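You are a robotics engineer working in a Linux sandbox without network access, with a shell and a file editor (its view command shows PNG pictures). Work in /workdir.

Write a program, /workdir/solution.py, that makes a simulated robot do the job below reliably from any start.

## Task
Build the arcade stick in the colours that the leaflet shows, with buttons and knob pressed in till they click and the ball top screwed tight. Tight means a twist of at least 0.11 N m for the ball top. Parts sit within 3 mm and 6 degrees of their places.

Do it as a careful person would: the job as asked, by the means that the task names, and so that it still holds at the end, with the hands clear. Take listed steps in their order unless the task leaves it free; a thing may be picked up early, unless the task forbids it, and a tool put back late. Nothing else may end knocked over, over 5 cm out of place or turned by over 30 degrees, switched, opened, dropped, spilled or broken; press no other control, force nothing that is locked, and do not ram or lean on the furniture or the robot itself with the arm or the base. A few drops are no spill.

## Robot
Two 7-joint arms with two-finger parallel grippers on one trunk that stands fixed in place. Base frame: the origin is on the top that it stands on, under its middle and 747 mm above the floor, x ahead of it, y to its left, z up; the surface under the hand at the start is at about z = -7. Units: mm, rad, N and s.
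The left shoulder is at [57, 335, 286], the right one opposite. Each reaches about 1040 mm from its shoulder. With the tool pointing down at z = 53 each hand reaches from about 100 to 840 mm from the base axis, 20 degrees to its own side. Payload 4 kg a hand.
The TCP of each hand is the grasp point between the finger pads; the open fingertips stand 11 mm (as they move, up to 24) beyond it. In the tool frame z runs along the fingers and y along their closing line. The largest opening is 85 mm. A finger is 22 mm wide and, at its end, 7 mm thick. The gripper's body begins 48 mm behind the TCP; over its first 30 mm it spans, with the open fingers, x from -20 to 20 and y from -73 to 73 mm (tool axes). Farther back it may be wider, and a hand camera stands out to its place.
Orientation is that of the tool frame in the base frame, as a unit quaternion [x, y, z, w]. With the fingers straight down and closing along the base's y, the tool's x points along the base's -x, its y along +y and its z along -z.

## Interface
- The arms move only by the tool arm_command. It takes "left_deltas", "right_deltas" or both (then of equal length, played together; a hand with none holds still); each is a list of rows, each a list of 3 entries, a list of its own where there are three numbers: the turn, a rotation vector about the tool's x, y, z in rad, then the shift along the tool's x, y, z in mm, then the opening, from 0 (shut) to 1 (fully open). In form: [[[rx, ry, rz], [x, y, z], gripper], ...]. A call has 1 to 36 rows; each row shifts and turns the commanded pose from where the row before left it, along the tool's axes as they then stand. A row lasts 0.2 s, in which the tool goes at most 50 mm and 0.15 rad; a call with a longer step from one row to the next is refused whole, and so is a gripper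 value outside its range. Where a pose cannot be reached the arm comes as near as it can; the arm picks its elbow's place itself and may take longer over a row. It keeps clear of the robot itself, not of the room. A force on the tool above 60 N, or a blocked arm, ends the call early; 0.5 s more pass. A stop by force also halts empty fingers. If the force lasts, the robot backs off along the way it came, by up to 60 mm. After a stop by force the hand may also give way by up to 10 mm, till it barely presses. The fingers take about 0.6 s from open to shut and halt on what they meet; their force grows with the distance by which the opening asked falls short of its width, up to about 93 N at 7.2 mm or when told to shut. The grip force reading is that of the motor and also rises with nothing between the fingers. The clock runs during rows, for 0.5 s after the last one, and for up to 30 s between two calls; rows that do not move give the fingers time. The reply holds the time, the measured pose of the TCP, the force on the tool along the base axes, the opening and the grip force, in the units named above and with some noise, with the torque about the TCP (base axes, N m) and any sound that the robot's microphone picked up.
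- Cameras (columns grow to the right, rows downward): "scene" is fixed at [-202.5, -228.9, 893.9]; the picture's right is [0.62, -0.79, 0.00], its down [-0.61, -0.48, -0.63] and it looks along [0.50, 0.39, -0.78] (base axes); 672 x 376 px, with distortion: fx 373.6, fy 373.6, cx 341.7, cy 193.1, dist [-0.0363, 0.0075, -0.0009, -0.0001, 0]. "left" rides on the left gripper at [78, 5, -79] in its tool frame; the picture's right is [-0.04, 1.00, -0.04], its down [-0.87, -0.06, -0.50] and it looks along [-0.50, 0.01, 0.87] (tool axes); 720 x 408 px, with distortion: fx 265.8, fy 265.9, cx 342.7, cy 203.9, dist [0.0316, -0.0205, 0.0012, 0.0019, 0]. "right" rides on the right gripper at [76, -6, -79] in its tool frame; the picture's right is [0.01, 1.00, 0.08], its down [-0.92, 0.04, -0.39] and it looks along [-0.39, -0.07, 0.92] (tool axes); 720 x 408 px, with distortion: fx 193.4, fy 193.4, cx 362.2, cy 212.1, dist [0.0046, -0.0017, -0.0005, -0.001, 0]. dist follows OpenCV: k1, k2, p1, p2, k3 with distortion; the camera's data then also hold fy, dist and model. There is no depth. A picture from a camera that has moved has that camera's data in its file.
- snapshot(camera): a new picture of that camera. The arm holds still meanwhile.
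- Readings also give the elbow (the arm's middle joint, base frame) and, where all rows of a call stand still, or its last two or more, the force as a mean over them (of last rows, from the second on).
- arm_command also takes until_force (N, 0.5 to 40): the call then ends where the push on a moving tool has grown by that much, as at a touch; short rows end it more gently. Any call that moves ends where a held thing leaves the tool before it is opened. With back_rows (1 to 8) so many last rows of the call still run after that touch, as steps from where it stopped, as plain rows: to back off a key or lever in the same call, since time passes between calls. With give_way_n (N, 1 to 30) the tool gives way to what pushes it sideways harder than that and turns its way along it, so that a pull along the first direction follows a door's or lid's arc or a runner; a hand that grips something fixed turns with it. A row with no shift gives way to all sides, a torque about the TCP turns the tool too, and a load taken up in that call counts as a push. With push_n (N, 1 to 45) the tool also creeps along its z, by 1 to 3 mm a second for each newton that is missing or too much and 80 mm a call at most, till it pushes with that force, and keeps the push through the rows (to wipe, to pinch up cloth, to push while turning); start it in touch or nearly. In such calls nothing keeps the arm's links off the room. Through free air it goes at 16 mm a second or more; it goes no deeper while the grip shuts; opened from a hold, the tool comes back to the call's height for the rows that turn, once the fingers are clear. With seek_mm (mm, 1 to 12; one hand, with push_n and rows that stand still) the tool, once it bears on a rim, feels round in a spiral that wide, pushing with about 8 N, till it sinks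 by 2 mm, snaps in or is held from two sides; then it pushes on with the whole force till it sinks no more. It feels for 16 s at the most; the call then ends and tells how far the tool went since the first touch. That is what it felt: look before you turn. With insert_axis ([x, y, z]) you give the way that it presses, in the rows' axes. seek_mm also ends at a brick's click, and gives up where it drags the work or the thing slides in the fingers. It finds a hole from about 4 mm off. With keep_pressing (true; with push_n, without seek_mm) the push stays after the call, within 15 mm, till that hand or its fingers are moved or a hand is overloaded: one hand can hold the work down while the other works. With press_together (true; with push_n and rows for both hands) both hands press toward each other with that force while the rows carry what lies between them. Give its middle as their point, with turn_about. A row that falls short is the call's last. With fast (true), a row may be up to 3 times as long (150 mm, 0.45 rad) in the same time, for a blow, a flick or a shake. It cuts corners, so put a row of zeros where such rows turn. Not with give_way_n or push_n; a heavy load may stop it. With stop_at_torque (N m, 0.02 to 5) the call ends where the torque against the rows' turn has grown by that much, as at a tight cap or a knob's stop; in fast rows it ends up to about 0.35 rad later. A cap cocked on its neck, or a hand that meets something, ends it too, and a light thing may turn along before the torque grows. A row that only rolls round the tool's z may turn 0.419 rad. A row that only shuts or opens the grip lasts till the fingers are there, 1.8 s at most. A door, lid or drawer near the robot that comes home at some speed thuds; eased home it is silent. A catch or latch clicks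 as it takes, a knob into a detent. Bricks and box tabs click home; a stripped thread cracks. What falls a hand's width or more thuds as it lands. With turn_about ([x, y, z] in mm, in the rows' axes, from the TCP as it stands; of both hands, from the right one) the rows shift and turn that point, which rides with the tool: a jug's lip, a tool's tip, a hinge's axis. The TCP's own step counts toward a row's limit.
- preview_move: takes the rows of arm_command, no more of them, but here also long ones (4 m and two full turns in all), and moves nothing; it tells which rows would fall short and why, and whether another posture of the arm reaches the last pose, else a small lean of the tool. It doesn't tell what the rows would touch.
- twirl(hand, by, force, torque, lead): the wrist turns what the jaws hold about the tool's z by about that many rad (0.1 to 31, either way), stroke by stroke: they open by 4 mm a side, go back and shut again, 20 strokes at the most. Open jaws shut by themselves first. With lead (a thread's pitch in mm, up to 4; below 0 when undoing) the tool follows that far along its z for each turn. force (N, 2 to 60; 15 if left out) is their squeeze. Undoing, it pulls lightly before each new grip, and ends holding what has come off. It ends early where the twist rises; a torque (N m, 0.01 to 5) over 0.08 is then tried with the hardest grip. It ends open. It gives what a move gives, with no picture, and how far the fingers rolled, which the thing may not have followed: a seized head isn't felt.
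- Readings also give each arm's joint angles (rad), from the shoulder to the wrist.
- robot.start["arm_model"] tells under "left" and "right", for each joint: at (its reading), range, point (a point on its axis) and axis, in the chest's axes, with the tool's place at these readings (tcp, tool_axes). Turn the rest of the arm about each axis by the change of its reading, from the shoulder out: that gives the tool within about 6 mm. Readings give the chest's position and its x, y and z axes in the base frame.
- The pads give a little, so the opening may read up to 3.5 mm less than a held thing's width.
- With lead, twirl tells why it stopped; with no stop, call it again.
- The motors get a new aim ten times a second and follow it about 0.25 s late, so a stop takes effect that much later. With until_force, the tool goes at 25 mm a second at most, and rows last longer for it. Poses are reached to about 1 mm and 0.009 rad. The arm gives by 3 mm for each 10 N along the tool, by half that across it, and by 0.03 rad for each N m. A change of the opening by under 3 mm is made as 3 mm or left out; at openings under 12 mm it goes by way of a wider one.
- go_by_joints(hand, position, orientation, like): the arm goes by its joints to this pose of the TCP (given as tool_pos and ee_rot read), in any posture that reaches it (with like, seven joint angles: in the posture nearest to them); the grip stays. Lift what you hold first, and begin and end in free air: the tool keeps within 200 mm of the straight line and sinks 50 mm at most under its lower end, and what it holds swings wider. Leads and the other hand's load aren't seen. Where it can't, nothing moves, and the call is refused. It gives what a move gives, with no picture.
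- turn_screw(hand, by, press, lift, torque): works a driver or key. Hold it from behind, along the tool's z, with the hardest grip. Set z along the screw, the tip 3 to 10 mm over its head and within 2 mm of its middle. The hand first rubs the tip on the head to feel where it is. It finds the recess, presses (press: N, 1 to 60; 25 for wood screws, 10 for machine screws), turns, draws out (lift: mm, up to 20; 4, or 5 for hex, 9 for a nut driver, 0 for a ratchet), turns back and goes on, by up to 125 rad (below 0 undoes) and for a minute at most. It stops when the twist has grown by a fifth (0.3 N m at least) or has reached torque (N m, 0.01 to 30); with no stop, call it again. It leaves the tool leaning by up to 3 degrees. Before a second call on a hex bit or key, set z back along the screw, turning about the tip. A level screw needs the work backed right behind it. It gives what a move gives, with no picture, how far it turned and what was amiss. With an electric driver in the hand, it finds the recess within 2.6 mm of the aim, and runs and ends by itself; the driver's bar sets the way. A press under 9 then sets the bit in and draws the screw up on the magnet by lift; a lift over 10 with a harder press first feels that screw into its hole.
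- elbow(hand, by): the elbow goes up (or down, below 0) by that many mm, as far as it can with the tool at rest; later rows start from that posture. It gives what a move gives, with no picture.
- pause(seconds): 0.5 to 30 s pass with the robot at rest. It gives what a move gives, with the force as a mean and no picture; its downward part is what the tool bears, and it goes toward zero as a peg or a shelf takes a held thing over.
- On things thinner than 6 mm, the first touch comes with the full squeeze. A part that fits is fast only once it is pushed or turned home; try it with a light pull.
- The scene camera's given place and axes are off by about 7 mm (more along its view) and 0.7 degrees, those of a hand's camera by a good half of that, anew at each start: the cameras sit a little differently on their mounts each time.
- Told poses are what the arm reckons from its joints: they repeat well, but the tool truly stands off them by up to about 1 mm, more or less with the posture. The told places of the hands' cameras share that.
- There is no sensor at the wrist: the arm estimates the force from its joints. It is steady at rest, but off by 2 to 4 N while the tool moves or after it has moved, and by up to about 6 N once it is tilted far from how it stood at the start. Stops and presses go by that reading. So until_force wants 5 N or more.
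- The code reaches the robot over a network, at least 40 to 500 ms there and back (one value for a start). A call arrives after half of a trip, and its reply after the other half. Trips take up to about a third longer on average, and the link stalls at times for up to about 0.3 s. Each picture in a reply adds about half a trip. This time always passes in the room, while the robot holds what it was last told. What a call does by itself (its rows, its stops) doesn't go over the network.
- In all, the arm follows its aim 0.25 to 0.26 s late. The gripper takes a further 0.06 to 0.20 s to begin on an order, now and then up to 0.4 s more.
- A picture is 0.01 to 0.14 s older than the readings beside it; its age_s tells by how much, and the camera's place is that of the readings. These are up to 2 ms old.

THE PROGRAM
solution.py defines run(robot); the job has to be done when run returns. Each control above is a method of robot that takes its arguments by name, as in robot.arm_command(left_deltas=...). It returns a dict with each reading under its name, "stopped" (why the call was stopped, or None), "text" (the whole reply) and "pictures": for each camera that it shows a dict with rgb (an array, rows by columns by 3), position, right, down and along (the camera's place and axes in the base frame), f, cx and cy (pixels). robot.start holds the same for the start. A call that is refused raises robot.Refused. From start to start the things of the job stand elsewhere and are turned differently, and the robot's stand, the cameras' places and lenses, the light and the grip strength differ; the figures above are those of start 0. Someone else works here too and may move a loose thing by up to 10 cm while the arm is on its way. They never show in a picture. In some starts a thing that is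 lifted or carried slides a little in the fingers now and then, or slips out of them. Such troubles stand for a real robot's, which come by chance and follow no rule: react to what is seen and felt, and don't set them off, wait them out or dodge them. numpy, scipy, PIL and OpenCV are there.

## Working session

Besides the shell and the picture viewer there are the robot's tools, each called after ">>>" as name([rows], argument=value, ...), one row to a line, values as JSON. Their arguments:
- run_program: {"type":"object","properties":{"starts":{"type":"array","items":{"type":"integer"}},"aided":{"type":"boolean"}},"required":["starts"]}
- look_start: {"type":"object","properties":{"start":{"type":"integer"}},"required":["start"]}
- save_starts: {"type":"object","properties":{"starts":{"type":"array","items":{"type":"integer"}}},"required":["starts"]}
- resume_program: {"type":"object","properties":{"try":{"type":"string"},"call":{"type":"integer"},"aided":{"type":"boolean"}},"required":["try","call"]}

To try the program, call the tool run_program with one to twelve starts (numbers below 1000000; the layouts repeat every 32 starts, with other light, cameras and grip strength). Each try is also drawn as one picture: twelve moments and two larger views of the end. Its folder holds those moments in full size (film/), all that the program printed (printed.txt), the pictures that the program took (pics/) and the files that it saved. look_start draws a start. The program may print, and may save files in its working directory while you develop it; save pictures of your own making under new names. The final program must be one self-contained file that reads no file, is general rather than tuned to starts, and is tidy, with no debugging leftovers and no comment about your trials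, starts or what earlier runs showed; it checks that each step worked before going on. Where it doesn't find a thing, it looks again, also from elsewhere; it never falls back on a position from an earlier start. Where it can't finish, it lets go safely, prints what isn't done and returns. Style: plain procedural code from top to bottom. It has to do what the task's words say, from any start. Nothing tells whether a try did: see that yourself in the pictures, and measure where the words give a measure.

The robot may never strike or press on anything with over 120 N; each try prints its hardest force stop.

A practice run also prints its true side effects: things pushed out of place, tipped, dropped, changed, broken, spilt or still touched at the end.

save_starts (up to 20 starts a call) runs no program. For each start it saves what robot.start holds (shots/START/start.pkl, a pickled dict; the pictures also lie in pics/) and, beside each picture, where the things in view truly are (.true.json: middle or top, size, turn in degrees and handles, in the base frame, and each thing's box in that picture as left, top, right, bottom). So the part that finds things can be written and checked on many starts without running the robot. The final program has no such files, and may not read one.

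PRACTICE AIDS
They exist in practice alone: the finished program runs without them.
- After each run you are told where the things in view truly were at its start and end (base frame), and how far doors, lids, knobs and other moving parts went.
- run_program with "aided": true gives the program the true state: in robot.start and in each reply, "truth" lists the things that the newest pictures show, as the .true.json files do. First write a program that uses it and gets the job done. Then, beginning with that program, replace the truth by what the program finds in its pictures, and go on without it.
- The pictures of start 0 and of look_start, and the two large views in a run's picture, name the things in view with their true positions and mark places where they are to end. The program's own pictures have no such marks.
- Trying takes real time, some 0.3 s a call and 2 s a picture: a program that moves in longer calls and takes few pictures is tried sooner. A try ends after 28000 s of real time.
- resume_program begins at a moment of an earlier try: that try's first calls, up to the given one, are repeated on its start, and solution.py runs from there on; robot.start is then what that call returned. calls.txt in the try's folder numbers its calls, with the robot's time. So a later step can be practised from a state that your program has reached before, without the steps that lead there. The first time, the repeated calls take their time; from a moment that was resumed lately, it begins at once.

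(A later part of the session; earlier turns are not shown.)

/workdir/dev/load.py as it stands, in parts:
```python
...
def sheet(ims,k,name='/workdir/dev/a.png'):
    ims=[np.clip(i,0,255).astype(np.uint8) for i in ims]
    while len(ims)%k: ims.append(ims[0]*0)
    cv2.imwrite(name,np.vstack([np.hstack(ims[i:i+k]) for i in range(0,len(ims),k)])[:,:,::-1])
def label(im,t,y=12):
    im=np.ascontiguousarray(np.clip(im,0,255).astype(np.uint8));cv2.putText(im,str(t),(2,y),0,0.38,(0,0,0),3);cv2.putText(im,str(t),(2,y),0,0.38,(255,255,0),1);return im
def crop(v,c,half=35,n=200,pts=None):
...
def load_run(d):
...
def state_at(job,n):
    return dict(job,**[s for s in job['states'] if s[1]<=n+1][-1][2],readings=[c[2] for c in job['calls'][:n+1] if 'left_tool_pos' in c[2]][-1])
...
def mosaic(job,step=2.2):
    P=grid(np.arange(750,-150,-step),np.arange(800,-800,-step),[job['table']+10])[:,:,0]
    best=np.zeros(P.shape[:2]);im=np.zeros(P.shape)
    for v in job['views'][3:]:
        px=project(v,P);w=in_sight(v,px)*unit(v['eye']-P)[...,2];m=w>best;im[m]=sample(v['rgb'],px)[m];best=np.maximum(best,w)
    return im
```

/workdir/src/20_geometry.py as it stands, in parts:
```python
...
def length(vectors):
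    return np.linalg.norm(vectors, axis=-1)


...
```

```bash
cd /workdir && cat src/84_planning.py src/99_run.py; cat dev/tail.py dev/traced.txt dev/exp_drop.py; cat dev/load.py dev/ed.py dev/fake.py dev/step.sh
```

```text
# ---------------------------------------------------------------- handling the parts

def grip_spot(part):
    return part["foot"] + part["axis"] * part["scale"] * GRIP_HEIGHT[part["shape"]]


def blocks_around_seat(job, step, but=None):
    """The obstacles other than the step's own post or shaft."""
    seat = on_case(job["case"], step["spot"])
    return [each for each in fixed_blocks(job, but) if length((each["middle"] - seat)[:2]) > 1]


def ways_to_pick(job, hand, part, **choices):
    blocks = fixed_blocks(job, but=part)
    return ways_to(job, hand, grip_spot(part), grip_point, 2 * part["radius"] + 12, blocks, PICK_RISE, **choices)


def ways_to_place(job, hand, part, step, **choices):
    """The ways of putting the part into the step's seat; the camera should be over the panel rather than beside it."""
    case, led = job["case"], ENTRY[part["shape"]][1] - 2
    spot = on_case(case, step["spot"], led + GRIP_HEIGHT[part["shape"]])
    blocks = blocks_around_seat(job, step, part)
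    ways = ways_to(job, hand, spot, grip_point, 2 * part["radius"] + 8, blocks, HOVER - led, **choices)
    inward = (on_case(case, HOLES.mean(axis=0)) - spot) * [1, 1, 0]
    return [dict(way, cost=way["cost"] + (length(inward) - inward @ about(Z, way["heading"])[:, X]) / 120) for way in ways]


def plan_transfer(job, step, parts):
    """The best way of taking one of the parts such that the same grip can put it in."""
    ways = []
    for hand in HANDS:
        placings = sorted(ways_to_place(job, hand, parts[0], step), key=lambda way: -way["cost"])
        place_costs = {way["pitch"]: way["cost"] for way in placings}
        ways += [dict(way, part=part, cost=way["cost"] + place_costs[way["pitch"]])
                 for part in parts for way in ways_to_pick(job, hand, part) if way["pitch"] in place_costs]
    return cheapest(ways, slant)


def in_hand(job, hand):
    """The held part where it now is."""
    tcp, axes = tool_pose(job["readings"], hand)
    held = job["held"][hand]
    return dict(held, foot=tcp + axes @ held["foot"], axis=axes @ held["axis"])


def holds(job, hand):
    return job["readings"][hand + "_width"] > job["opening"][hand] + 0.8


def pick(job, way):
    """Takes a close look at the way's part, grips it and lifts it."""
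    hand, part = go(job, way), way["part"]
    forget(job, part)
    part = fit_part(look(job, hand), part, 7)
    if part["match"] < 0.45:
        raise Setback("the part is not where it was")
    target = tcp_for(way, grip_point, grip_spot(part))
    if (move(job, hand, target + UP * 30, opening=2 * part["radius"] + 12)
            or shift(job, hand, target - tool_pose(job["readings"], hand)[0], until_force=8)):
        raise Setback("the fingers met something beside the part")
    set_fingers(job, hand, 2 * part["radius"] - SQUEEZE[part["shape"]])
    if not holds(job, hand) or abs(job["readings"][hand + "_width"] + 0.5 - 2 * part["radius"]) > 2.2:
        raise Setback("the fingers did not close on the part")
    tcp, axes = tool_pose(job["readings"], hand)
    job["held"][hand] = dict(part, foot=(part["foot"] - tcp) @ axes * [1, 0, 1], axis=part["axis"] @ axes)
    if shift(job, hand, UP * PICK_RISE, step=25) or not holds(job, hand):
        raise Setback("the part did not come up")


def hover_over_seat(job, hand, step, pitch):
    """Carries the part over its seat, and sees where the case now stands and how the part sits in the fingers."""
    for _ in range(4):
        go(job, cheapest(ways_to_place(job, hand, in_hand(job, hand), step, pitches=[pitch])))
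        seat, view = on_case(job["case"], step["spot"]), look(job, hand)
        if not follow_case(job, view):
            check_case(job, hand)
        elif length(on_case(job["case"], step["spot"]) - seat) < 8:
            part = in_hand(job, hand)
            seen = fit_part(view, part, 4)
            if seen["match"] > 0.5:
                job["held"][hand]["foot"] += 0.7 * (seen["foot"] - part["foot"]) @ view["tool"][1]
            return
    raise Setback("the part could not be brought over its seat")


def insert(job, hand, step):
    """Lowers the held part into its seat, feeling for it if it meets the rim. Returns whether it went in."""
    meet, led, free = (on_case(job["case"], step["spot"], height) for height in ENTRY[step["shape"]])

    def foot():
        return in_hand(job, hand)["foot"]

    if shift(job, hand, meet + UP * 5 - foot(), until_force=8):
        return False
    shift(job, hand, free - foot(), step=2, until_force=9)
    if foot()[Z] > led[Z] and holds(job, hand):
        shift(job, hand, np.zeros(3), push_n=8, seek_mm=3, insert_axis=(-UP @ job["aim"][hand][1]).tolist())
    return foot()[Z] < led[Z] and holds(job, hand)


def let_go(job, hand, rise):
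    set_fingers(job, hand, 2 * job["held"][hand]["radius"] + 7)
    job["held"][hand] = None
    shift(job, hand, UP * rise, step=20)


def fetch(job, step):
    """Brings a part of the step's kind into its seat."""
    way = plan_transfer(job, step, parts_for(job, step))
    hand = way["hand"]
    pick(job, way)
    for _ in range(3):
        hover_over_seat(job, hand, step, way["pitch"])
        job["heard"] = ""
        if insert(job, hand, step):
            return let_go(job, hand, 55)
        shift(job, hand, UP * HOVER)
        if not holds(job, hand):
            break
    raise Setback("the part did not go into its seat")


def come_over_seat(job, step, find_way):
    """Takes an empty hand to the top of the way that find_way picks, following the case if it has been moved."""
    for _ in range(4):
        way, seat = find_way(job, step), on_case(job["case"], step["spot"])
        if not follow_case(job, look(job, go(job, way))):
            check_case(job, way["hand"])
        elif length(on_case(job["case"], step["spot"]) - seat) < 8:
            return way
    raise Setback("the hand could not be brought over the part")


def top_when_home(job, step):
    return on_case(job["case"], step["spot"], HOME[step["shape"]] + PROFILES[step["shape"]][-1][1])


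def way_to_press(job, step):
    top, blocks = top_when_home(job, step) + UP * 3, blocks_around_seat(job, step)
    return cheapest([way for hand in HANDS for way in ways_to(job, hand, top, touch_point, 0, blocks, rise=45)], slant)


def press_home(job, step):
    """Presses on the part with the shut fingertips until it clicks."""
    way = come_over_seat(job, step, way_to_press)
    hand, target = way["hand"], tcp_for(way, touch_point, top_when_home(job, step))
    for force in (25, 40):
        move(job, hand, target + UP * 16, opening=0, step=8)
        move(job, hand, target - UP * 24, step=2, until_force=force)
        if "snap" in job["heard"]:
            break
    move(job, hand, target + UP * 20)
    move(job, hand, target + UP * 60, opening=FULL_OPENING)
    if "snap" not in job["heard"]:
        raise Setback("the part did not click")


def ball_spot(job):
    return on_case(job["case"], SHAFT, ENTRY["ball"][2] + 1 + GRIP_HEIGHT["ball"])


def way_to_screw(job, step):
    """The way for one hand to the ball, with a way for the other to hold the far end of the case, if there is one."""
    ways, spot = [], ball_spot(job)
    for hand in HANDS:
        upright = ways_to(job, hand, spot, grip_point, 50, blocks_around_seat(job, step), rise=45, pitches=[0.0])
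        if upright:
            way = cheapest(upright)
            blocks = fixed_blocks(job) + arm_blocks(hand, way["joints"])[:-1] + [column(spot + UP * 60, 125, 400, 40)]
            steadying = [dict(each, spot=rest) for rest in FAR_END for each in
                         ways_to(job, other(hand), on_case(job["case"], rest, 6), touch_point, 0, blocks, rise=60)]
            steady = cheapest(steadying, slant) if steadying else None
            ways.append(dict(way, steady=steady, cost=way["cost"] + (steady["cost"] if steady else 20)))
    return cheapest(ways)


def steady_case(job, way):
    """Rests the shut fingers on the panel, so that the case cannot turn with the ball."""
    hand, target = way["hand"], tcp_for(way, touch_point, on_case(job["case"], way["spot"]))
    set_fingers(job, hand, 0)
    travel(job, hand, way["joints"])
    move(job, hand, target + UP * 8, until_force=8)
    move(job, hand, target - UP * 10, step=2, until_force=6)
    shift(job, hand, np.zeros(3), push_n=8, keep_pressing=True)


def screw_tight(job, step):
    """Turns the ball top down until its twist has risen well past tight."""
    way = come_over_seat(job, step, way_to_screw)
    hand = way["hand"]
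    if way["steady"]:
        steady_case(job, way["steady"])
        follow_case(job, look(job, hand))
    move(job, hand, tcp_for(way, grip_point, ball_spot(job)), opening=50, until_force=8)
    for _ in range(4):
        reply = job["robot"].twirl(hand=hand, by=20, force=20, torque=0.16, lead=1.0)
        take_reply(job, hand, reply)
        if reply["stopped"]:
            break
    job["aim"] = {each: tool_pose(reply, each) for each in HANDS}
    set_fingers(job, hand, 60)
    shift(job, hand, UP * 70)
    if way["steady"]:
        shift(job, other(hand), UP * 90)
        park(job, other(hand))


# ---------------------------------------------------------------- the job

def start_job(robot):
    """All that the program keeps track of."""
    start = robot.start
    views = [make_view(start["pictures"][hand or "scene"], start, hand) for hand in (*HANDS, None)]
    return {"robot": robot, "readings": start, "heard": "", "working": None, "caution": 0.0,
            "aim": {hand: tool_pose(start, hand) for hand in HANDS},
            "opening": dict.fromkeys(HANDS, FULL_OPENING), "held": dict.fromkeys(HANDS),
            "eyes": {view["hand"]: (view["eye"] - view["tool"][0]) @ view["tool"][1] for view in views[:2]},
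            "trims": dict.fromkeys(HANDS, np.zeros(6)), "views": views,
            "table": -5.0, "leaflet": None, "case": None, "parts": [], "steps": [], "built": []}


def prepare(job):
    find_leaflet(job)
    job["views"] += survey(job)
    job["case"] = find_case(job, job["views"])
    for hand in (job["working"], other(job["working"])):
        calibrate_camera(job, hand)
    job["steps"] = read_steps(job)
    take_stock(job, [trimmed(view, job["trims"][view["hand"]]) for view in job["views"] if view["hand"]])


def recover(job):
    hand = job["working"]
    spot = job["aim"][hand][0]
    job["held"][hand] = None
    set_fingers(job, hand, min(job["readings"][hand + "_width"] + 12, FULL_OPENING))
    shift(job, hand, UP * 100)
    set_fingers(job, hand, FULL_OPENING)
    look_around(job, hand, spot)


def do_step(job, step):
    for attempt in range(3):
        if not parts_for(job, step):
            break
        try:
            fetch(job, step)
            job["built"].append(step["place"])
            if step["shape"] == "ball":
                screw_tight(job, step)
            elif step["shape"] in ("small", "large", "knob"):
                press_home(job, step)
            return
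        except Setback as setback:
            print(step["place"], setback)
            recover(job)
            if step["place"] in job["built"]:
                return
    print("not done", step["place"])


def run(robot):
    job = start_job(robot)
    prepare(job)
    for step in job["steps"]:
        do_step(job, step)
    check_case(job, job["working"])

# ======== dev only ========
_run = run
def _fmt(x, d=0):
    if isinstance(x, dict):
        if 'robot' in x: return 'job'
        if 'profile' in x: return '<%s %s %s %.2f%s>' % (x['colour'], x['shape'], _fmt(x['foot']), x.get('match', 0), '' if x['axis'][2] > .99 else _fmt(x['axis']))
        if 'slopes' in x: return 'view%s' % x.get('n', '')
        return '{' + ' '.join(f'{k}={_fmt(v, d+1)}' for k, v in x.items()) + '}'
    if isinstance(x, np.ndarray):
        return np.array2string(x, precision=2, suppress_small=True, max_line_width=999).replace('  ', ' ') if x.size <= 8 else 'arr'
    if isinstance(x, (list, tuple)):
        return '[' + ', '.join(_fmt(v, d+1) for v in x) + ']' if len(x) <= 4 or all(isinstance(v, str) for v in x) else f'list{len(x)}'
    if isinstance(x, float): return f'{x:.2f}'
    return str(x)
class _Rec:
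    def __init__(s, robot):
        s.r = robot; s.start = robot.start; s.Refused = robot.Refused; s.calls = [('start', {}, robot.start)]
    def __getattr__(s, name):
        def call(**k):
            try: r = getattr(s.r, name)(**k)
            except s.Refused as e:
                print('   !refused', name, e, file=_LOG); raise
            s.calls.append((name, k, r))
            if name != 'snapshot':
                h = k.get('hand') or ('left' if 'left_deltas' in k else 'right')
                o = {a: b for a, b in k.items() if a not in ('hand', 'position', 'like', 'orientation') and 'deltas' not in a}
                if h + '_tool_pos' in r:
                    print('  ' * _DEPTH[0] + f'#{len(s.calls)-1}', name[:5], h[0], _fmt(o) if o else '', r[h + '_tool_pos'], 'F', r[h + '_force'], 'w', r[h + '_width'], 't', r['t'], r.get('heard') or '', (r['stopped'] or '').replace('the force on the tool changed by as much as was asked', 'TOUCH').split('; the commanded')[0], file=_LOG, flush=True)
            else: print('  ' * _DEPTH[0] + f'#{len(s.calls)-1} snap', k['camera'], file=_LOG)
            return r
        return call
_DEPTH = [0]; _STATES = []
def _trace(name):
    f = globals()[name]
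    def g(*a, **k):
        import copy
        print('  ' * _DEPTH[0] + '>', name, ' '.join(_fmt(x) for x in a if _fmt(x) != 'job'), file=_LOG)
        _DEPTH[0] += 1
        try: r = f(*a, **k)
        except Exception as e:
            print('  ' * _DEPTH[0] + '!!', name, repr(e), file=_LOG); raise
        finally:
            _DEPTH[0] -= 1
            if a and isinstance(a[0], dict) and 'robot' in a[0]:
                _STATES.append((name, len(a[0]['robot'].calls), copy.deepcopy({k: v for k, v in a[0].items() if k not in ('robot', 'views', 'readings')})))
        if r is not None: print('  ' * _DEPTH[0] + '<', name, _fmt(r), file=_LOG)
        return r
    globals()[name] = g
for _n in TRACED.split():
    if _n in globals(): _trace(_n)
def run(robot):
    global _LOG
    import traceback, pickle, time
    _LOG = open('log.txt', 'w'); rec = _Rec(robot); t = time.time()
    try: _run(rec)
    except Exception:
        traceback.print_exc(file=_LOG); print('CRASH', traceback.format_exc()[-300:])
    print('real', time.time() - t, 'cpu', time.process_time(), file=_LOG); _LOG.close()
    pickle.dump((rec.calls, _STATES), open('rec.pkl', 'wb'))
survey find_case feel_panel calibrate_camera calibrate read_colours park do_step pick hover_over_seat insert press_home screw_tight recover look_around check_case follow_case take_stock
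def _run(robot):
    import pickle
    job = start_job(robot); prepare(job); rng = np.random.default_rng(int(abs(job['case'][0]) * 10)); D = []
    for i, step in enumerate(job['steps']):
        try:
            if step['place'] in (0, 1, 2, 6, 7):
                do_step(job, step); continue
            way = plan_transfer(job, step, parts_for(job, step)); hand = way['hand']; pick(job, way)
            goal = cheapest(ways_to_place(job, hand, in_hand(job, hand), step, pitches=[way['pitch']]))['joints']
            f = rng.uniform(0.1, 0.95); q = joints_of(job, hand) * (1 - f) + goal * f
            travel(job, hand, q)
            d = unit((arm_frames(hand, goal)[2] - job['aim'][hand][0]) * [1, 1, 0]) * 36
            shift(job, hand, d, opening=2 * way['part']['radius'] + 3, step=12.1); job['held'][hand] = None
            spot = job['aim'][hand][0].copy(); set_fingers(job, hand, 85); n0 = len(robot.calls); spot[2] = job['table'] + 25
            for turn in (-1.5, 0, 1.5):
                look_at(job, hand, spot, 270, bearing(hand, spot) + turn, 0.75)
            D.append((step, spot, n0, len(robot.calls), list(job['built']))); pickle.dump(D, open('drops.pkl', 'wb'))
        except Setback as e:
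            print(step['place'], e); recover(job)
import glob,pickle,json,time,sys,os
os.chdir('/workdir')
for _f in sorted(glob.glob('/workdir/src/[0-9]*.py')): exec(compile(open(_f).read(),_f,'exec'))
np.set_printoptions(precision=2,suppress=True,linewidth=170)
def sheet(ims,k,name='/workdir/dev/a.png'):
    ims=[np.clip(i,0,255).astype(np.uint8) for i in ims]
    while len(ims)%k: ims.append(ims[0]*0)
    cv2.imwrite(name,np.vstack([np.hstack(ims[i:i+k]) for i in range(0,len(ims),k)])[:,:,::-1])
def label(im,t,y=12):
    im=np.ascontiguousarray(np.clip(im,0,255).astype(np.uint8));cv2.putText(im,str(t),(2,y),0,0.38,(0,0,0),3);cv2.putText(im,str(t),(2,y),0,0.38,(255,255,0),1);return im
def crop(v,c,half=35,n=200,pts=None):
    c=np.array(c,float);D=length(c-v['eye']);d=unit(c-v['eye']);r=unit(np.cross(d,UP));u=np.cross(r,d)
    a,b=np.meshgrid(np.linspace(-half,half,n),np.linspace(half,-half,n))
    im=sample(v['rgb'],project(v,c+a[...,None]*r+b[...,None]*u)).astype(np.uint8)
    if pts is not None:
        for q in pts.reshape(-1,3)-v['eye']:
            x,y=round((n-1)/2*(1+q@r/(q@d)*D/half)),round((n-1)/2*(1-q@u/(q@d)*D/half))
            if 0<=x<n and 0<=y<n: im[y,x]=(0,255,255)
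    return im
def old_view(p,w=85):
    h=p['hand'];t,R=p['tool']
    return make_view(p,{h+'_tool_pos':t,h+'_ee_rot':Rotation.from_matrix(R).as_quat(),h+'_width':w},h)
def start_views(s):
    st=pickle.load(open(f'shots/{s}/start.pkl','rb'))
    return [make_view(st['pictures'][h],st,h if h!='scene' else None) for h in ['left','right','scene']]
def truth(s):
    T={}
    for c in ['scene','left','right']:
        for t in json.load(open(f'shots/{s%32}/pics/000_{c}.true.json'))['things']: T[(t['name'],tuple(t['centre']))]=t
    return list(T.values())
def load_run(d):
    calls,states=pickle.load(open(f'runs/{d}/rec.pkl','rb'))
    st=calls[0][2]; last=st; job=states[-1][2]; V=[]
    for n,(name,k,r) in enumerate(calls):
        if 'left_tool_pos' in r: last=r
        for h,p in (r.get('pictures') or {}).items():
            v=make_view(p,last,h if h!='scene' else None); v['n']=n; v['readings']=last
            V.append(trimmed(v,job['trims'][h]) if h!='scene' else v)
    job=dict(job,views=V,readings=last,calls=calls,states=states)
    return job
def state_at(job,n):
    return dict(job,**[s for s in job['states'] if s[1]<=n+1][-1][2],readings=[c[2] for c in job['calls'][:n+1] if 'left_tool_pos' in c[2]][-1])
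def view_at(job,n): return [v for v in job['views'] if v['n']==n][0]
def mosaic(job,step=2.2):
    P=grid(np.arange(750,-150,-step),np.arange(800,-800,-step),[job['table']+10])[:,:,0]
    best=np.zeros(P.shape[:2]);im=np.zeros(P.shape)
    for v in job['views'][3:]:
        px=project(v,P);w=in_sight(v,px)*unit(v['eye']-P)[...,2];m=w>best;im[m]=sample(v['rgb'],px)[m];best=np.maximum(best,w)
    return im
def sub(p,a,b):
    p='/workdir/src/'+p; s=open(p).read(); assert a in s,(p,a); open(p,'w').write(s.replace(a,b))
def between(p,a,b,new):
    p='/workdir/src/'+p; s=open(p).read(); i=s.index(a); j=s.index(b,i) if b else len(s); open(p,'w').write(s[:i]+new+s[j:])
# kinematic stand-in: checks that planning runs
class Fake:
    class Refused(Exception): pass
    def __init__(s,n):
        s.start=pickle.load(open(f'shots/{n}/start.pkl','rb')); s.r=dict(s.start); s.n=0; s.travel=0; s.verbose=False
    def go_by_joints(s,hand,position,orientation,like):
        d=abs(np.array(like)-s.r[hand+'_joint angles']).max(); s.travel+=d; s.n+=1
        if s.verbose: print(hand,np.round(position),np.array(like))
        s.r=dict(s.r,**{hand+'_tool_pos':position,hand+'_ee_rot':orientation,hand+'_joint angles':like}); return s.r
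    def snapshot(s,camera): return s.start
def fake_job(n):
    robot=Fake(n); start=robot.start
    job = {"robot": robot, "readings": start, "heard": "", "working": None,
           "aim": {hand: tool_pose(start, hand) for hand in HANDS},
           "opening": dict.fromkeys(HANDS, FULL_OPENING), "load": dict.fromkeys(HANDS),
           "trims": dict.fromkeys(HANDS, np.zeros(6)),
           "table": -5.0, "leaflet": None, "case": None, "parts": [], "built": [],
           "views": [make_view(start["pictures"][hand or "scene"], start, hand) for hand in (*HANDS, None)]}
    job["eyes"] = {view["hand"]: (view["eye"] - view["tool"][0]) @ view["tool"][1] for view in job["views"][:2]}
    return job
#!/bin/bash
# step.sh run place
awk -v p="place=$2 " '/> do_step/{on=index($0,p)} on' /workdir/runs/$1/log.txt | sed 's/^ *//; s/stopped in row/row/; s/ (left hand)//; s/ (right hand)//; s/until_force/uf/; s/, /,/g' | grep -v "^> follow_case\|^> park\|^< hover" | cut -c1-${3:-170}
```

```bash
cd /workdir && cat src/40_leaflet.py | head -30; ls runs | tail -20; grep -n "no clear way" -B6 runs/012_start1/log.txt | cut -c1-230 | head -50
```

```text
# ---------------------------------------------------------------- seeing the leaflet

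def on_leaflet(leaflet, spots):
    """Nominal places on the leaflet in the base frame; leaflet is (x, y, z of the table, reader's heading, scale)."""
    leaflet = np.asarray(leaflet)[..., None, :]
    c, s = np.cos(leaflet[..., 3]), np.sin(leaflet[..., 3])
    right, back, up = spots[:, 0], spots[:, 1] * np.sin(LEAFLET_LEAN), spots[:, 1] * np.cos(LEAFLET_LEAN)
    return leaflet[..., :3] + leaflet[..., 4:] * np.stack([c * back + s * right, s * back - c * right, up + 0 * c], -1)


def drawing_pattern(step, blur):
    """Spots in and around the drawing "from above", and how pale and how colourful each is whatever the hues."""
    spots = grid(np.arange(-102, 102.1, step), np.arange(-42, 42.1, step)).reshape(-1, 2)
    discs = np.vstack([HOLES, SHAFT]) * DRAWING_SCALE
    off_discs = length(spots[:, None] - discs) - (np.r_[HOLE_RADII, 16] + 1.5) * DRAWING_SCALE
    off_panel = (abs(spots) - CASE_HALF * DRAWING_SCALE).max(axis=1)
    pale = np.tanh(off_panel / blur) + 0.6 * np.tanh(off_discs.min(axis=1) / blur)
    return spots + DRAWING_MIDDLE, pale, -np.tanh(off_discs[:, 6:].min(axis=1) / blur)


def correlation(first, second, seen):
    """The correlation along the last axis over what is seen, marked down where much is hidden."""
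    share = seen.mean(axis=-1, keepdims=True) + 1e-9
    a, b = ((values - (values * seen).mean(axis=-1, keepdims=True) / share) * seen for values in (first, second))
    spread = np.sqrt(((a * a).mean(axis=-1) + 1e-4) * ((b * b).mean(axis=-1) + 1e-4))
    return (a * b).mean(axis=-1) / spread * np.minimum(1, share[..., 0] / 0.8)


def drawing_match(view, leaflet, pattern):
    """How well the picture shows the drawing, for one pose of the leaflet or an array of poses."""
009_start9
010_start0
010_start1
010_start12
010_start15
010_start2
010_start25
010_start3
010_start4
010_start5
010_start6
010_start7
010_start9
011_start0
011_start25
011_start3
012_start1
012_start12
012_start20
012_start6
203-    > follow_case view
204-    < follow_case True
205-    > follow_case view
206-    < follow_case True
207-    > take_stock [view, view]
208-> pick {hand=left cost=1.36 joints=[ 2.39 0.94 0.5  1.43 0.57 0.91 -1.93] pitch=0.84 heading=5.76 part=<black small [ -23.09 -264.99  -3.56] 0.61>}
209:  !! pick Setback('the left arm has no clear way')
--
219-    > follow_case view
220-    < follow_case True
221-    > follow_case view
222-    < follow_case True
223-    > take_stock [view, view]
224-> pick {hand=left cost=0.95 joints=[ 1.33 1.2  0.  0.5 -0.43 1.06 0.9 ] pitch=0.56 heading=4.19 part=<orange small [ 139.48 -502.26  -3.56] 0.77>}
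225:  !! pick Setback('the left arm has no clear way')
```

```bash
cd /workdir && cat > dev/t.py <<'E'
exec(open('/workdir/dev/load.py').read())
J=load_run('012_start1')
import re
L=open('runs/012_start1/log.txt').read().split('\n')
print('\n'.join(l[:200] for l in L[195:212]))
print(J['case'],J['leaflet'])
im=mosaic(dict(J,views=J['views'][:20]));cv2.imwrite('dev/a.png',im[:,:,::-1])
E
python3 dev/t.py
```

```text
  #132 arm_c l  [230.4, -68.6, 265.9] F [-0.4, 1.9, 2.4] w 85.2 t 337.4  
  #133 arm_c l  [230.5, -68.7, 264.9] F [-1.0, 2.0, 2.9] w 85.2 t 338.4  
  > look_around left [230.03 -69.09 165.22]
    #134 go_by l  [267.7, -10.6, 234.6] F [-0.6, 1.2, 0.6] w 85.2 t 340.7  
    #135 snap left
    #136 go_by l  [172.0, -31.7, 234.8] F [-1.8, -0.2, 0.4] w 85.2 t 349.9  
    #137 snap left
    > follow_case view
    < follow_case True
    > follow_case view
    < follow_case True
    > take_stock [view, view]
> pick {hand=left cost=1.36 joints=[ 2.39 0.94 0.5  1.43 0.57 0.91 -1.93] pitch=0.84 heading=5.76 part=<black small [ -23.09 -264.99  -3.56] 0.61>}
  !! pick Setback('the left arm has no clear way')
> recover 
  #138 arm_c l  [172.1, -31.7, 234.9] F [-1.9, -0.2, 0.4] w 85.2 t 353.8  
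  #139 arm_c l  [171.7, -31.7, 335.5] F [1.9, -0.7, 1.2] w 85.2 t 355.2  
[ 331.92 -157.85   48.2     1.29    1.04] [ 454.91 -282.61   -5.     -0.14    0.98][ WARN:0@4.564] global loadsave.cpp:1063 imwrite_ Unsupported depth image for selected encoder is fallbacked to CV_8U.
```

View /workdir/dev/a.png

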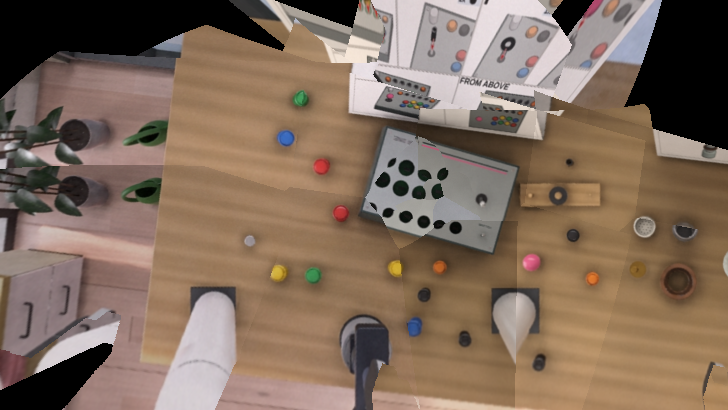

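```bash
cd /workdir && grep -c "left the tool" runs/012_*/log.txt; cat > dev/t.py <<'E'
exec(open('/workdir/dev/load.py').read())
J=load_run('012_start6'); D=pickle.load(open('runs/012_start6/drops.pkl','rb'))
step,spot,n0,n1,built=D[2]
r=J['calls'][n1-1][2]; print(r.keys()); T=r['truth']; print(type(T), len(T))
for t in (T if isinstance(T,list) else T['things'])[:16]: print({k:v for k,v in t.items() if k not in('box',)})
E
python3 dev/t.py | cut -c1-330
```

```text
runs/012_start1/log.txt:0
runs/012_start12/log.txt:0
runs/012_start20/log.txt:0
runs/012_start6/log.txt:0
dict_keys(['stopped', 'text', 'taken', 'truth', 'pictures'])
<class 'list'> 16
{'name': 'arcade stick case', 'centre': [350.0, -118.0, 41.0], 'size': [292.0, 198.0, 92.0], 'yaw': -88.0, 'tilt': 0, 'foot_top_z': [-5.0, 87.0]}
{'name': 'shaft sleeve', 'centre': [176.0, -227.0, 10.0], 'size': [14.0, 14.0, 29.0], 'yaw': 147.0, 'tilt': 0, 'foot_top_z': [-5.0, 24.0]}
{'name': 'dust washer', 'centre': [411.0, -367.0, 16.0], 'size': [38.0, 38.0, 2.0], 'yaw': 78.0, 'tilt': 0, 'foot_top_z': [15.0, 17.0]}
{'name': 'large red button', 'centre': [221.0, -290.0, 9.0], 'size': [33.0, 33.0, 28.0], 'yaw': 163.0, 'tilt': 0, 'foot_top_z': [-5.0, 23.0]}
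{'name': 'large yellow button', 'centre': [200.0, 146.0, 9.0], 'size': [33.0, 33.0, 28.0], 'yaw': 100.0, 'tilt': 0, 'foot_top_z': [-5.0, 23.0]}
{'name': 'large green button', 'centre': [192.0, -460.0, 9.0], 'size': [33.0, 33.0, 28.0], 'yaw': -151.0, 'tilt': 0, 'foot_top_z': [-5.0, 23.0]}
{'name': 'large blue button', 'centre': [480.0, -58.0, 9.0], 'size': [33.0, 33.0, 28.0], 'yaw': -161.0, 'tilt': 0, 'foot_top_z': [-5.0, 23.0]}
{'name': 'large blue button', 'centre': [235.0, -396.0, 9.0], 'size': [33.0, 33.0, 28.0], 'yaw': -70.0, 'tilt': 0, 'foot_top_z': [-5.0, 23.0]}
{'name': 'large green button', 'centre': [493.0, -282.0, 9.0], 'size': [33.0, 33.0, 28.0], 'yaw': 128.0, 'tilt': 0, 'foot_top_z': [-5.0, 23.0]}
{'name': 'large yellow button', 'centre': [279.0, -529.0, 9.0], 'size': [33.0, 33.0, 28.0], 'yaw': 92.0, 'tilt': 0, 'foot_top_z': [-5.0, 23.0]}
{'name': 'large red button', 'centre': [300.0, 196.0, 9.0], 'size': [33.0, 33.0, 28.0], 'yaw': -172.0, 'tilt': 0, 'foot_top_z': [-5.0, 23.0]}
{'name': 'small orange button', 'centre': [417.0, -54.0, 41.0], 'size': [27.0, 27.0, 25.0], 'yaw': 101.0, 'tilt': 0, 'foot_top_z': [28.0, 54.0]}
{'name': 'small black button', 'centre': [224.0, 122.0, 8.0], 'size': [27.0, 27.0, 25.0], 'yaw': -74.0, 'tilt': 83, 'foot_top_z': [-12.0, 29.0]}
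{'name': 'small black button', 'centre': [418.0, -89.0, 41.0], 'size': [27.0, 27.0, 25.0], 'yaw': -131.0, 'tilt': 0, 'foot_top_z': [28.0, 54.0]}
{'name': 'small black button', 'centre': [419.0, -125.0, 41.0], 'size': [27.0, 27.0, 25.0], 'yaw': 175.0, 'tilt': 0, 'foot_top_z': [28.0, 54.0]}
{'name': 'small black button', 'centre': [477.0, -540.0, 8.0], 'size': [27.0, 27.0, 25.0], 'yaw': -7.0, 'tilt': 0, 'foot_top_z': [-5.0, 20.0]}
```

```bash
cd /workdir && cat > dev/drops.py <<'E'
exec(open('/workdir/dev/load.py').read())
DROPS=[]
for s in (1,6,12,20):
    J=load_run(f'012_start{s}'); D=pickle.load(open(f'runs/012_start{s}/drops.pkl','rb'))
    seen=[]
    prev=0
    for step,spot,n0,n1,built in D:
        for c in J['calls'][prev:n0]:
            for t in c[2].get('truth') or []: seen.append(t)
        prev=n0; new={}
        for c in J['calls'][n0:n1]:
            for t in c[2].get('truth') or []:
                if 'case' in t['name'] or max(t['size'])>45: continue
                if not any(o['name']==t['name'] and length(np.array(o['centre'])-t['centre'])<4 for o in seen): new[t['name']]=t
        DROPS.append(dict(s=s,J=J,step=step,spot=spot,n0=n0,n1=n1,new=list(new.values()),job=state_at(J,n0),views=[v for v in J['views'] if n0<=v['n']<n1]))
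        DROPS[-1]['job']['built']=built
E
cat > dev/t.py <<'E'
exec(open('/workdir/dev/drops.py').read())
ims=[]
for i,d in enumerate(DROPS):
    print(i,d['s'],d['step']['colour'],d['step']['shape'],'|',[(t['name'][:12],int(length(np.array(t['centre'])[:2]-d['spot'][:2])),int(t['centre'][2]-d['job']['table']),t['tilt']) for t in d['new']])
    for t in d['new'][:1]:
        for v in d['views'][:3:2]: ims.append(label(crop(v,t['centre'],35,90),f"{i} {t['tilt']}"))
sheet(ims,12)
E
python3 dev/t.py | cut -c1-200
```

```text
0 1 grey knob | []
1 1 green large | []
2 1 blue large | []
3 1 green large | [('large green ', 210, 17, 84)]
4 1 yellow large | []
5 1 red large | []
6 1 black sleeve | []
7 1 black washer | []
8 1 pink ball | []
9 6 black small | []
10 6 black small | []
11 6 orange small | []
12 6 grey knob | []
13 6 green large | []
14 6 blue large | []
15 6 blue large | []
16 6 green large | []
17 6 yellow large | []
18 6 red large | []
19 6 black sleeve | []
20 6 black washer | []
21 12 black small | []
22 12 black small | []
23 12 grey knob | []
24 12 green large | []
25 12 blue large | []
26 12 blue large | []
27 12 yellow large | []
28 12 red large | []
29 12 pink ball | []
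30 20 black small | []
31 20 black small | []
32 20 orange small | []
33 20 grey knob | []
34 20 green large | []
35 20 blue large | [('large blue b', 362, 14, 84)]
36 20 yellow large | []
37 20 red large | []
38 20 black washer | []
39 20 pink ball | []
```

View /workdir/dev/a.png

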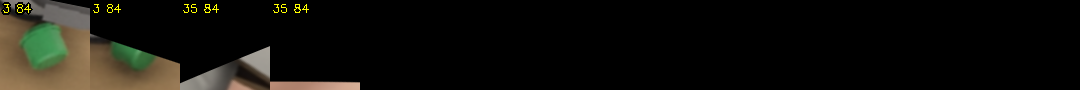

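```bash
cd /workdir && sed -i "s/for c in J\['calls'\]\[prev:n0\]/for c in J['calls'][prev:n0-3]/; s/prev=n0; new/prev=n0-3; new/" dev/drops.py && python3 dev/t.py | cut -c1-160
```

```text
0 1 grey knob | []
1 1 green large | [('large green ', 32, 66, 0)]
2 1 blue large | [('large blue b', 116, 15, 180)]
3 1 green large | [('large green ', 210, 17, 84)]
4 1 yellow large | [('large yellow', 159, 15, 180), ('large red bu', 39, 15, 0)]
5 1 red large | [('large red bu', 30, 66, 0)]
6 1 black sleeve | [('shaft sleeve', 35, 15, 0)]
7 1 black washer | []
8 1 pink ball | []
9 6 black small | [('small black ', 239, 12, 0)]
10 6 black small | [('small black ', 129, 12, 83)]
11 6 orange small | []
12 6 grey knob | []
13 6 green large | [('large green ', 20, 57, 44)]
14 6 blue large | [('large blue b', 126, 15, 84)]
15 6 blue large | [('large blue b', 76, 13, 0)]
16 6 green large | [('large green ', 215, 15, 84)]
17 6 yellow large | [('large green ', 168, 15, 84), ('large yellow', 70, 15, 84), ('small black ', 191, 12, 0)]
18 6 red large | [('large red bu', 32, 64, 0)]
19 6 black sleeve | [('shaft sleeve', 26, 64, 0)]
20 6 black washer | [('dust washer', 23, 52, 6)]
21 12 black small | [('small black ', 24, 65, 45)]
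22 12 black small | [('small black ', 63, 13, 180)]
23 12 grey knob | []
24 12 green large | [('large green ', 75, 63, 180)]
25 12 blue large | []
26 12 blue large | []
27 12 yellow large | []
28 12 red large | []
29 12 pink ball | []
30 20 black small | [('small black ', 42, 11, 83)]
31 20 black small | [('small black ', 108, 11, 0)]
32 20 orange small | []
33 20 grey knob | []
34 20 green large | [('large red bu', 203, 12, 0), ('large green ', 167, 12, 180), ('large blue b', 67, 12, 0)]
35 20 blue large | [('large blue b', 210, 12, 0)]
36 20 yellow large | [('large yellow', 112, 14, 84)]
37 20 red large | [('large red bu', 55, 59, 0)]
38 20 black washer | [('dust washer', 21, 49, 6)]
39 20 pink ball | []
```

View /workdir/dev/a.png

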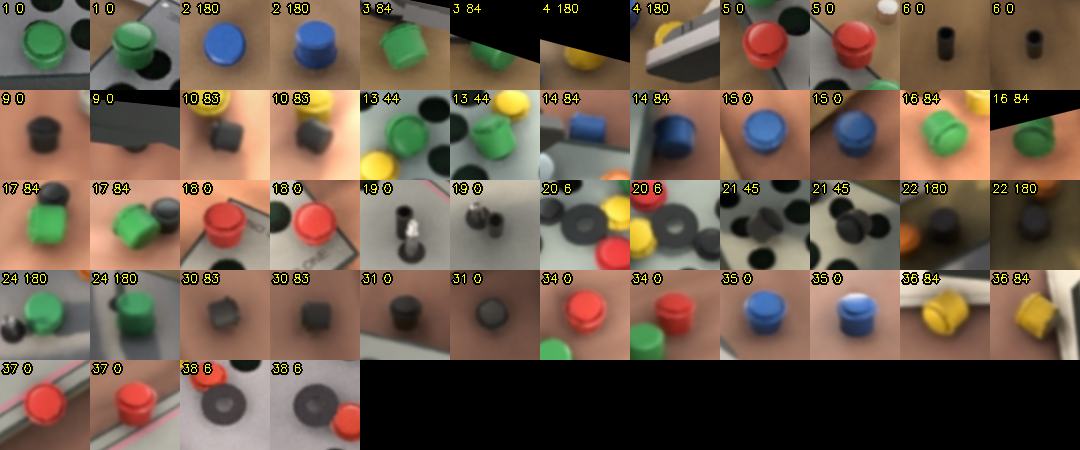

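```bash
cd /workdir && cat > dev/t.py <<'E'
exec(open('/workdir/dev/drops.py').read())
ims=[]
for i in (8,29,39,0,12,23,33,7):
    d=DROPS[i]
    v=d['views'][1]; ims.append(label(cv2.resize(v['rgb'],None,fx=.75,fy=.75,interpolation=cv2.INTER_AREA),f"{i} {d['step']['shape']}"))
sheet(ims,2)
E
python3 dev/t.py | cut -c1-200
```

```text
(no output)
```

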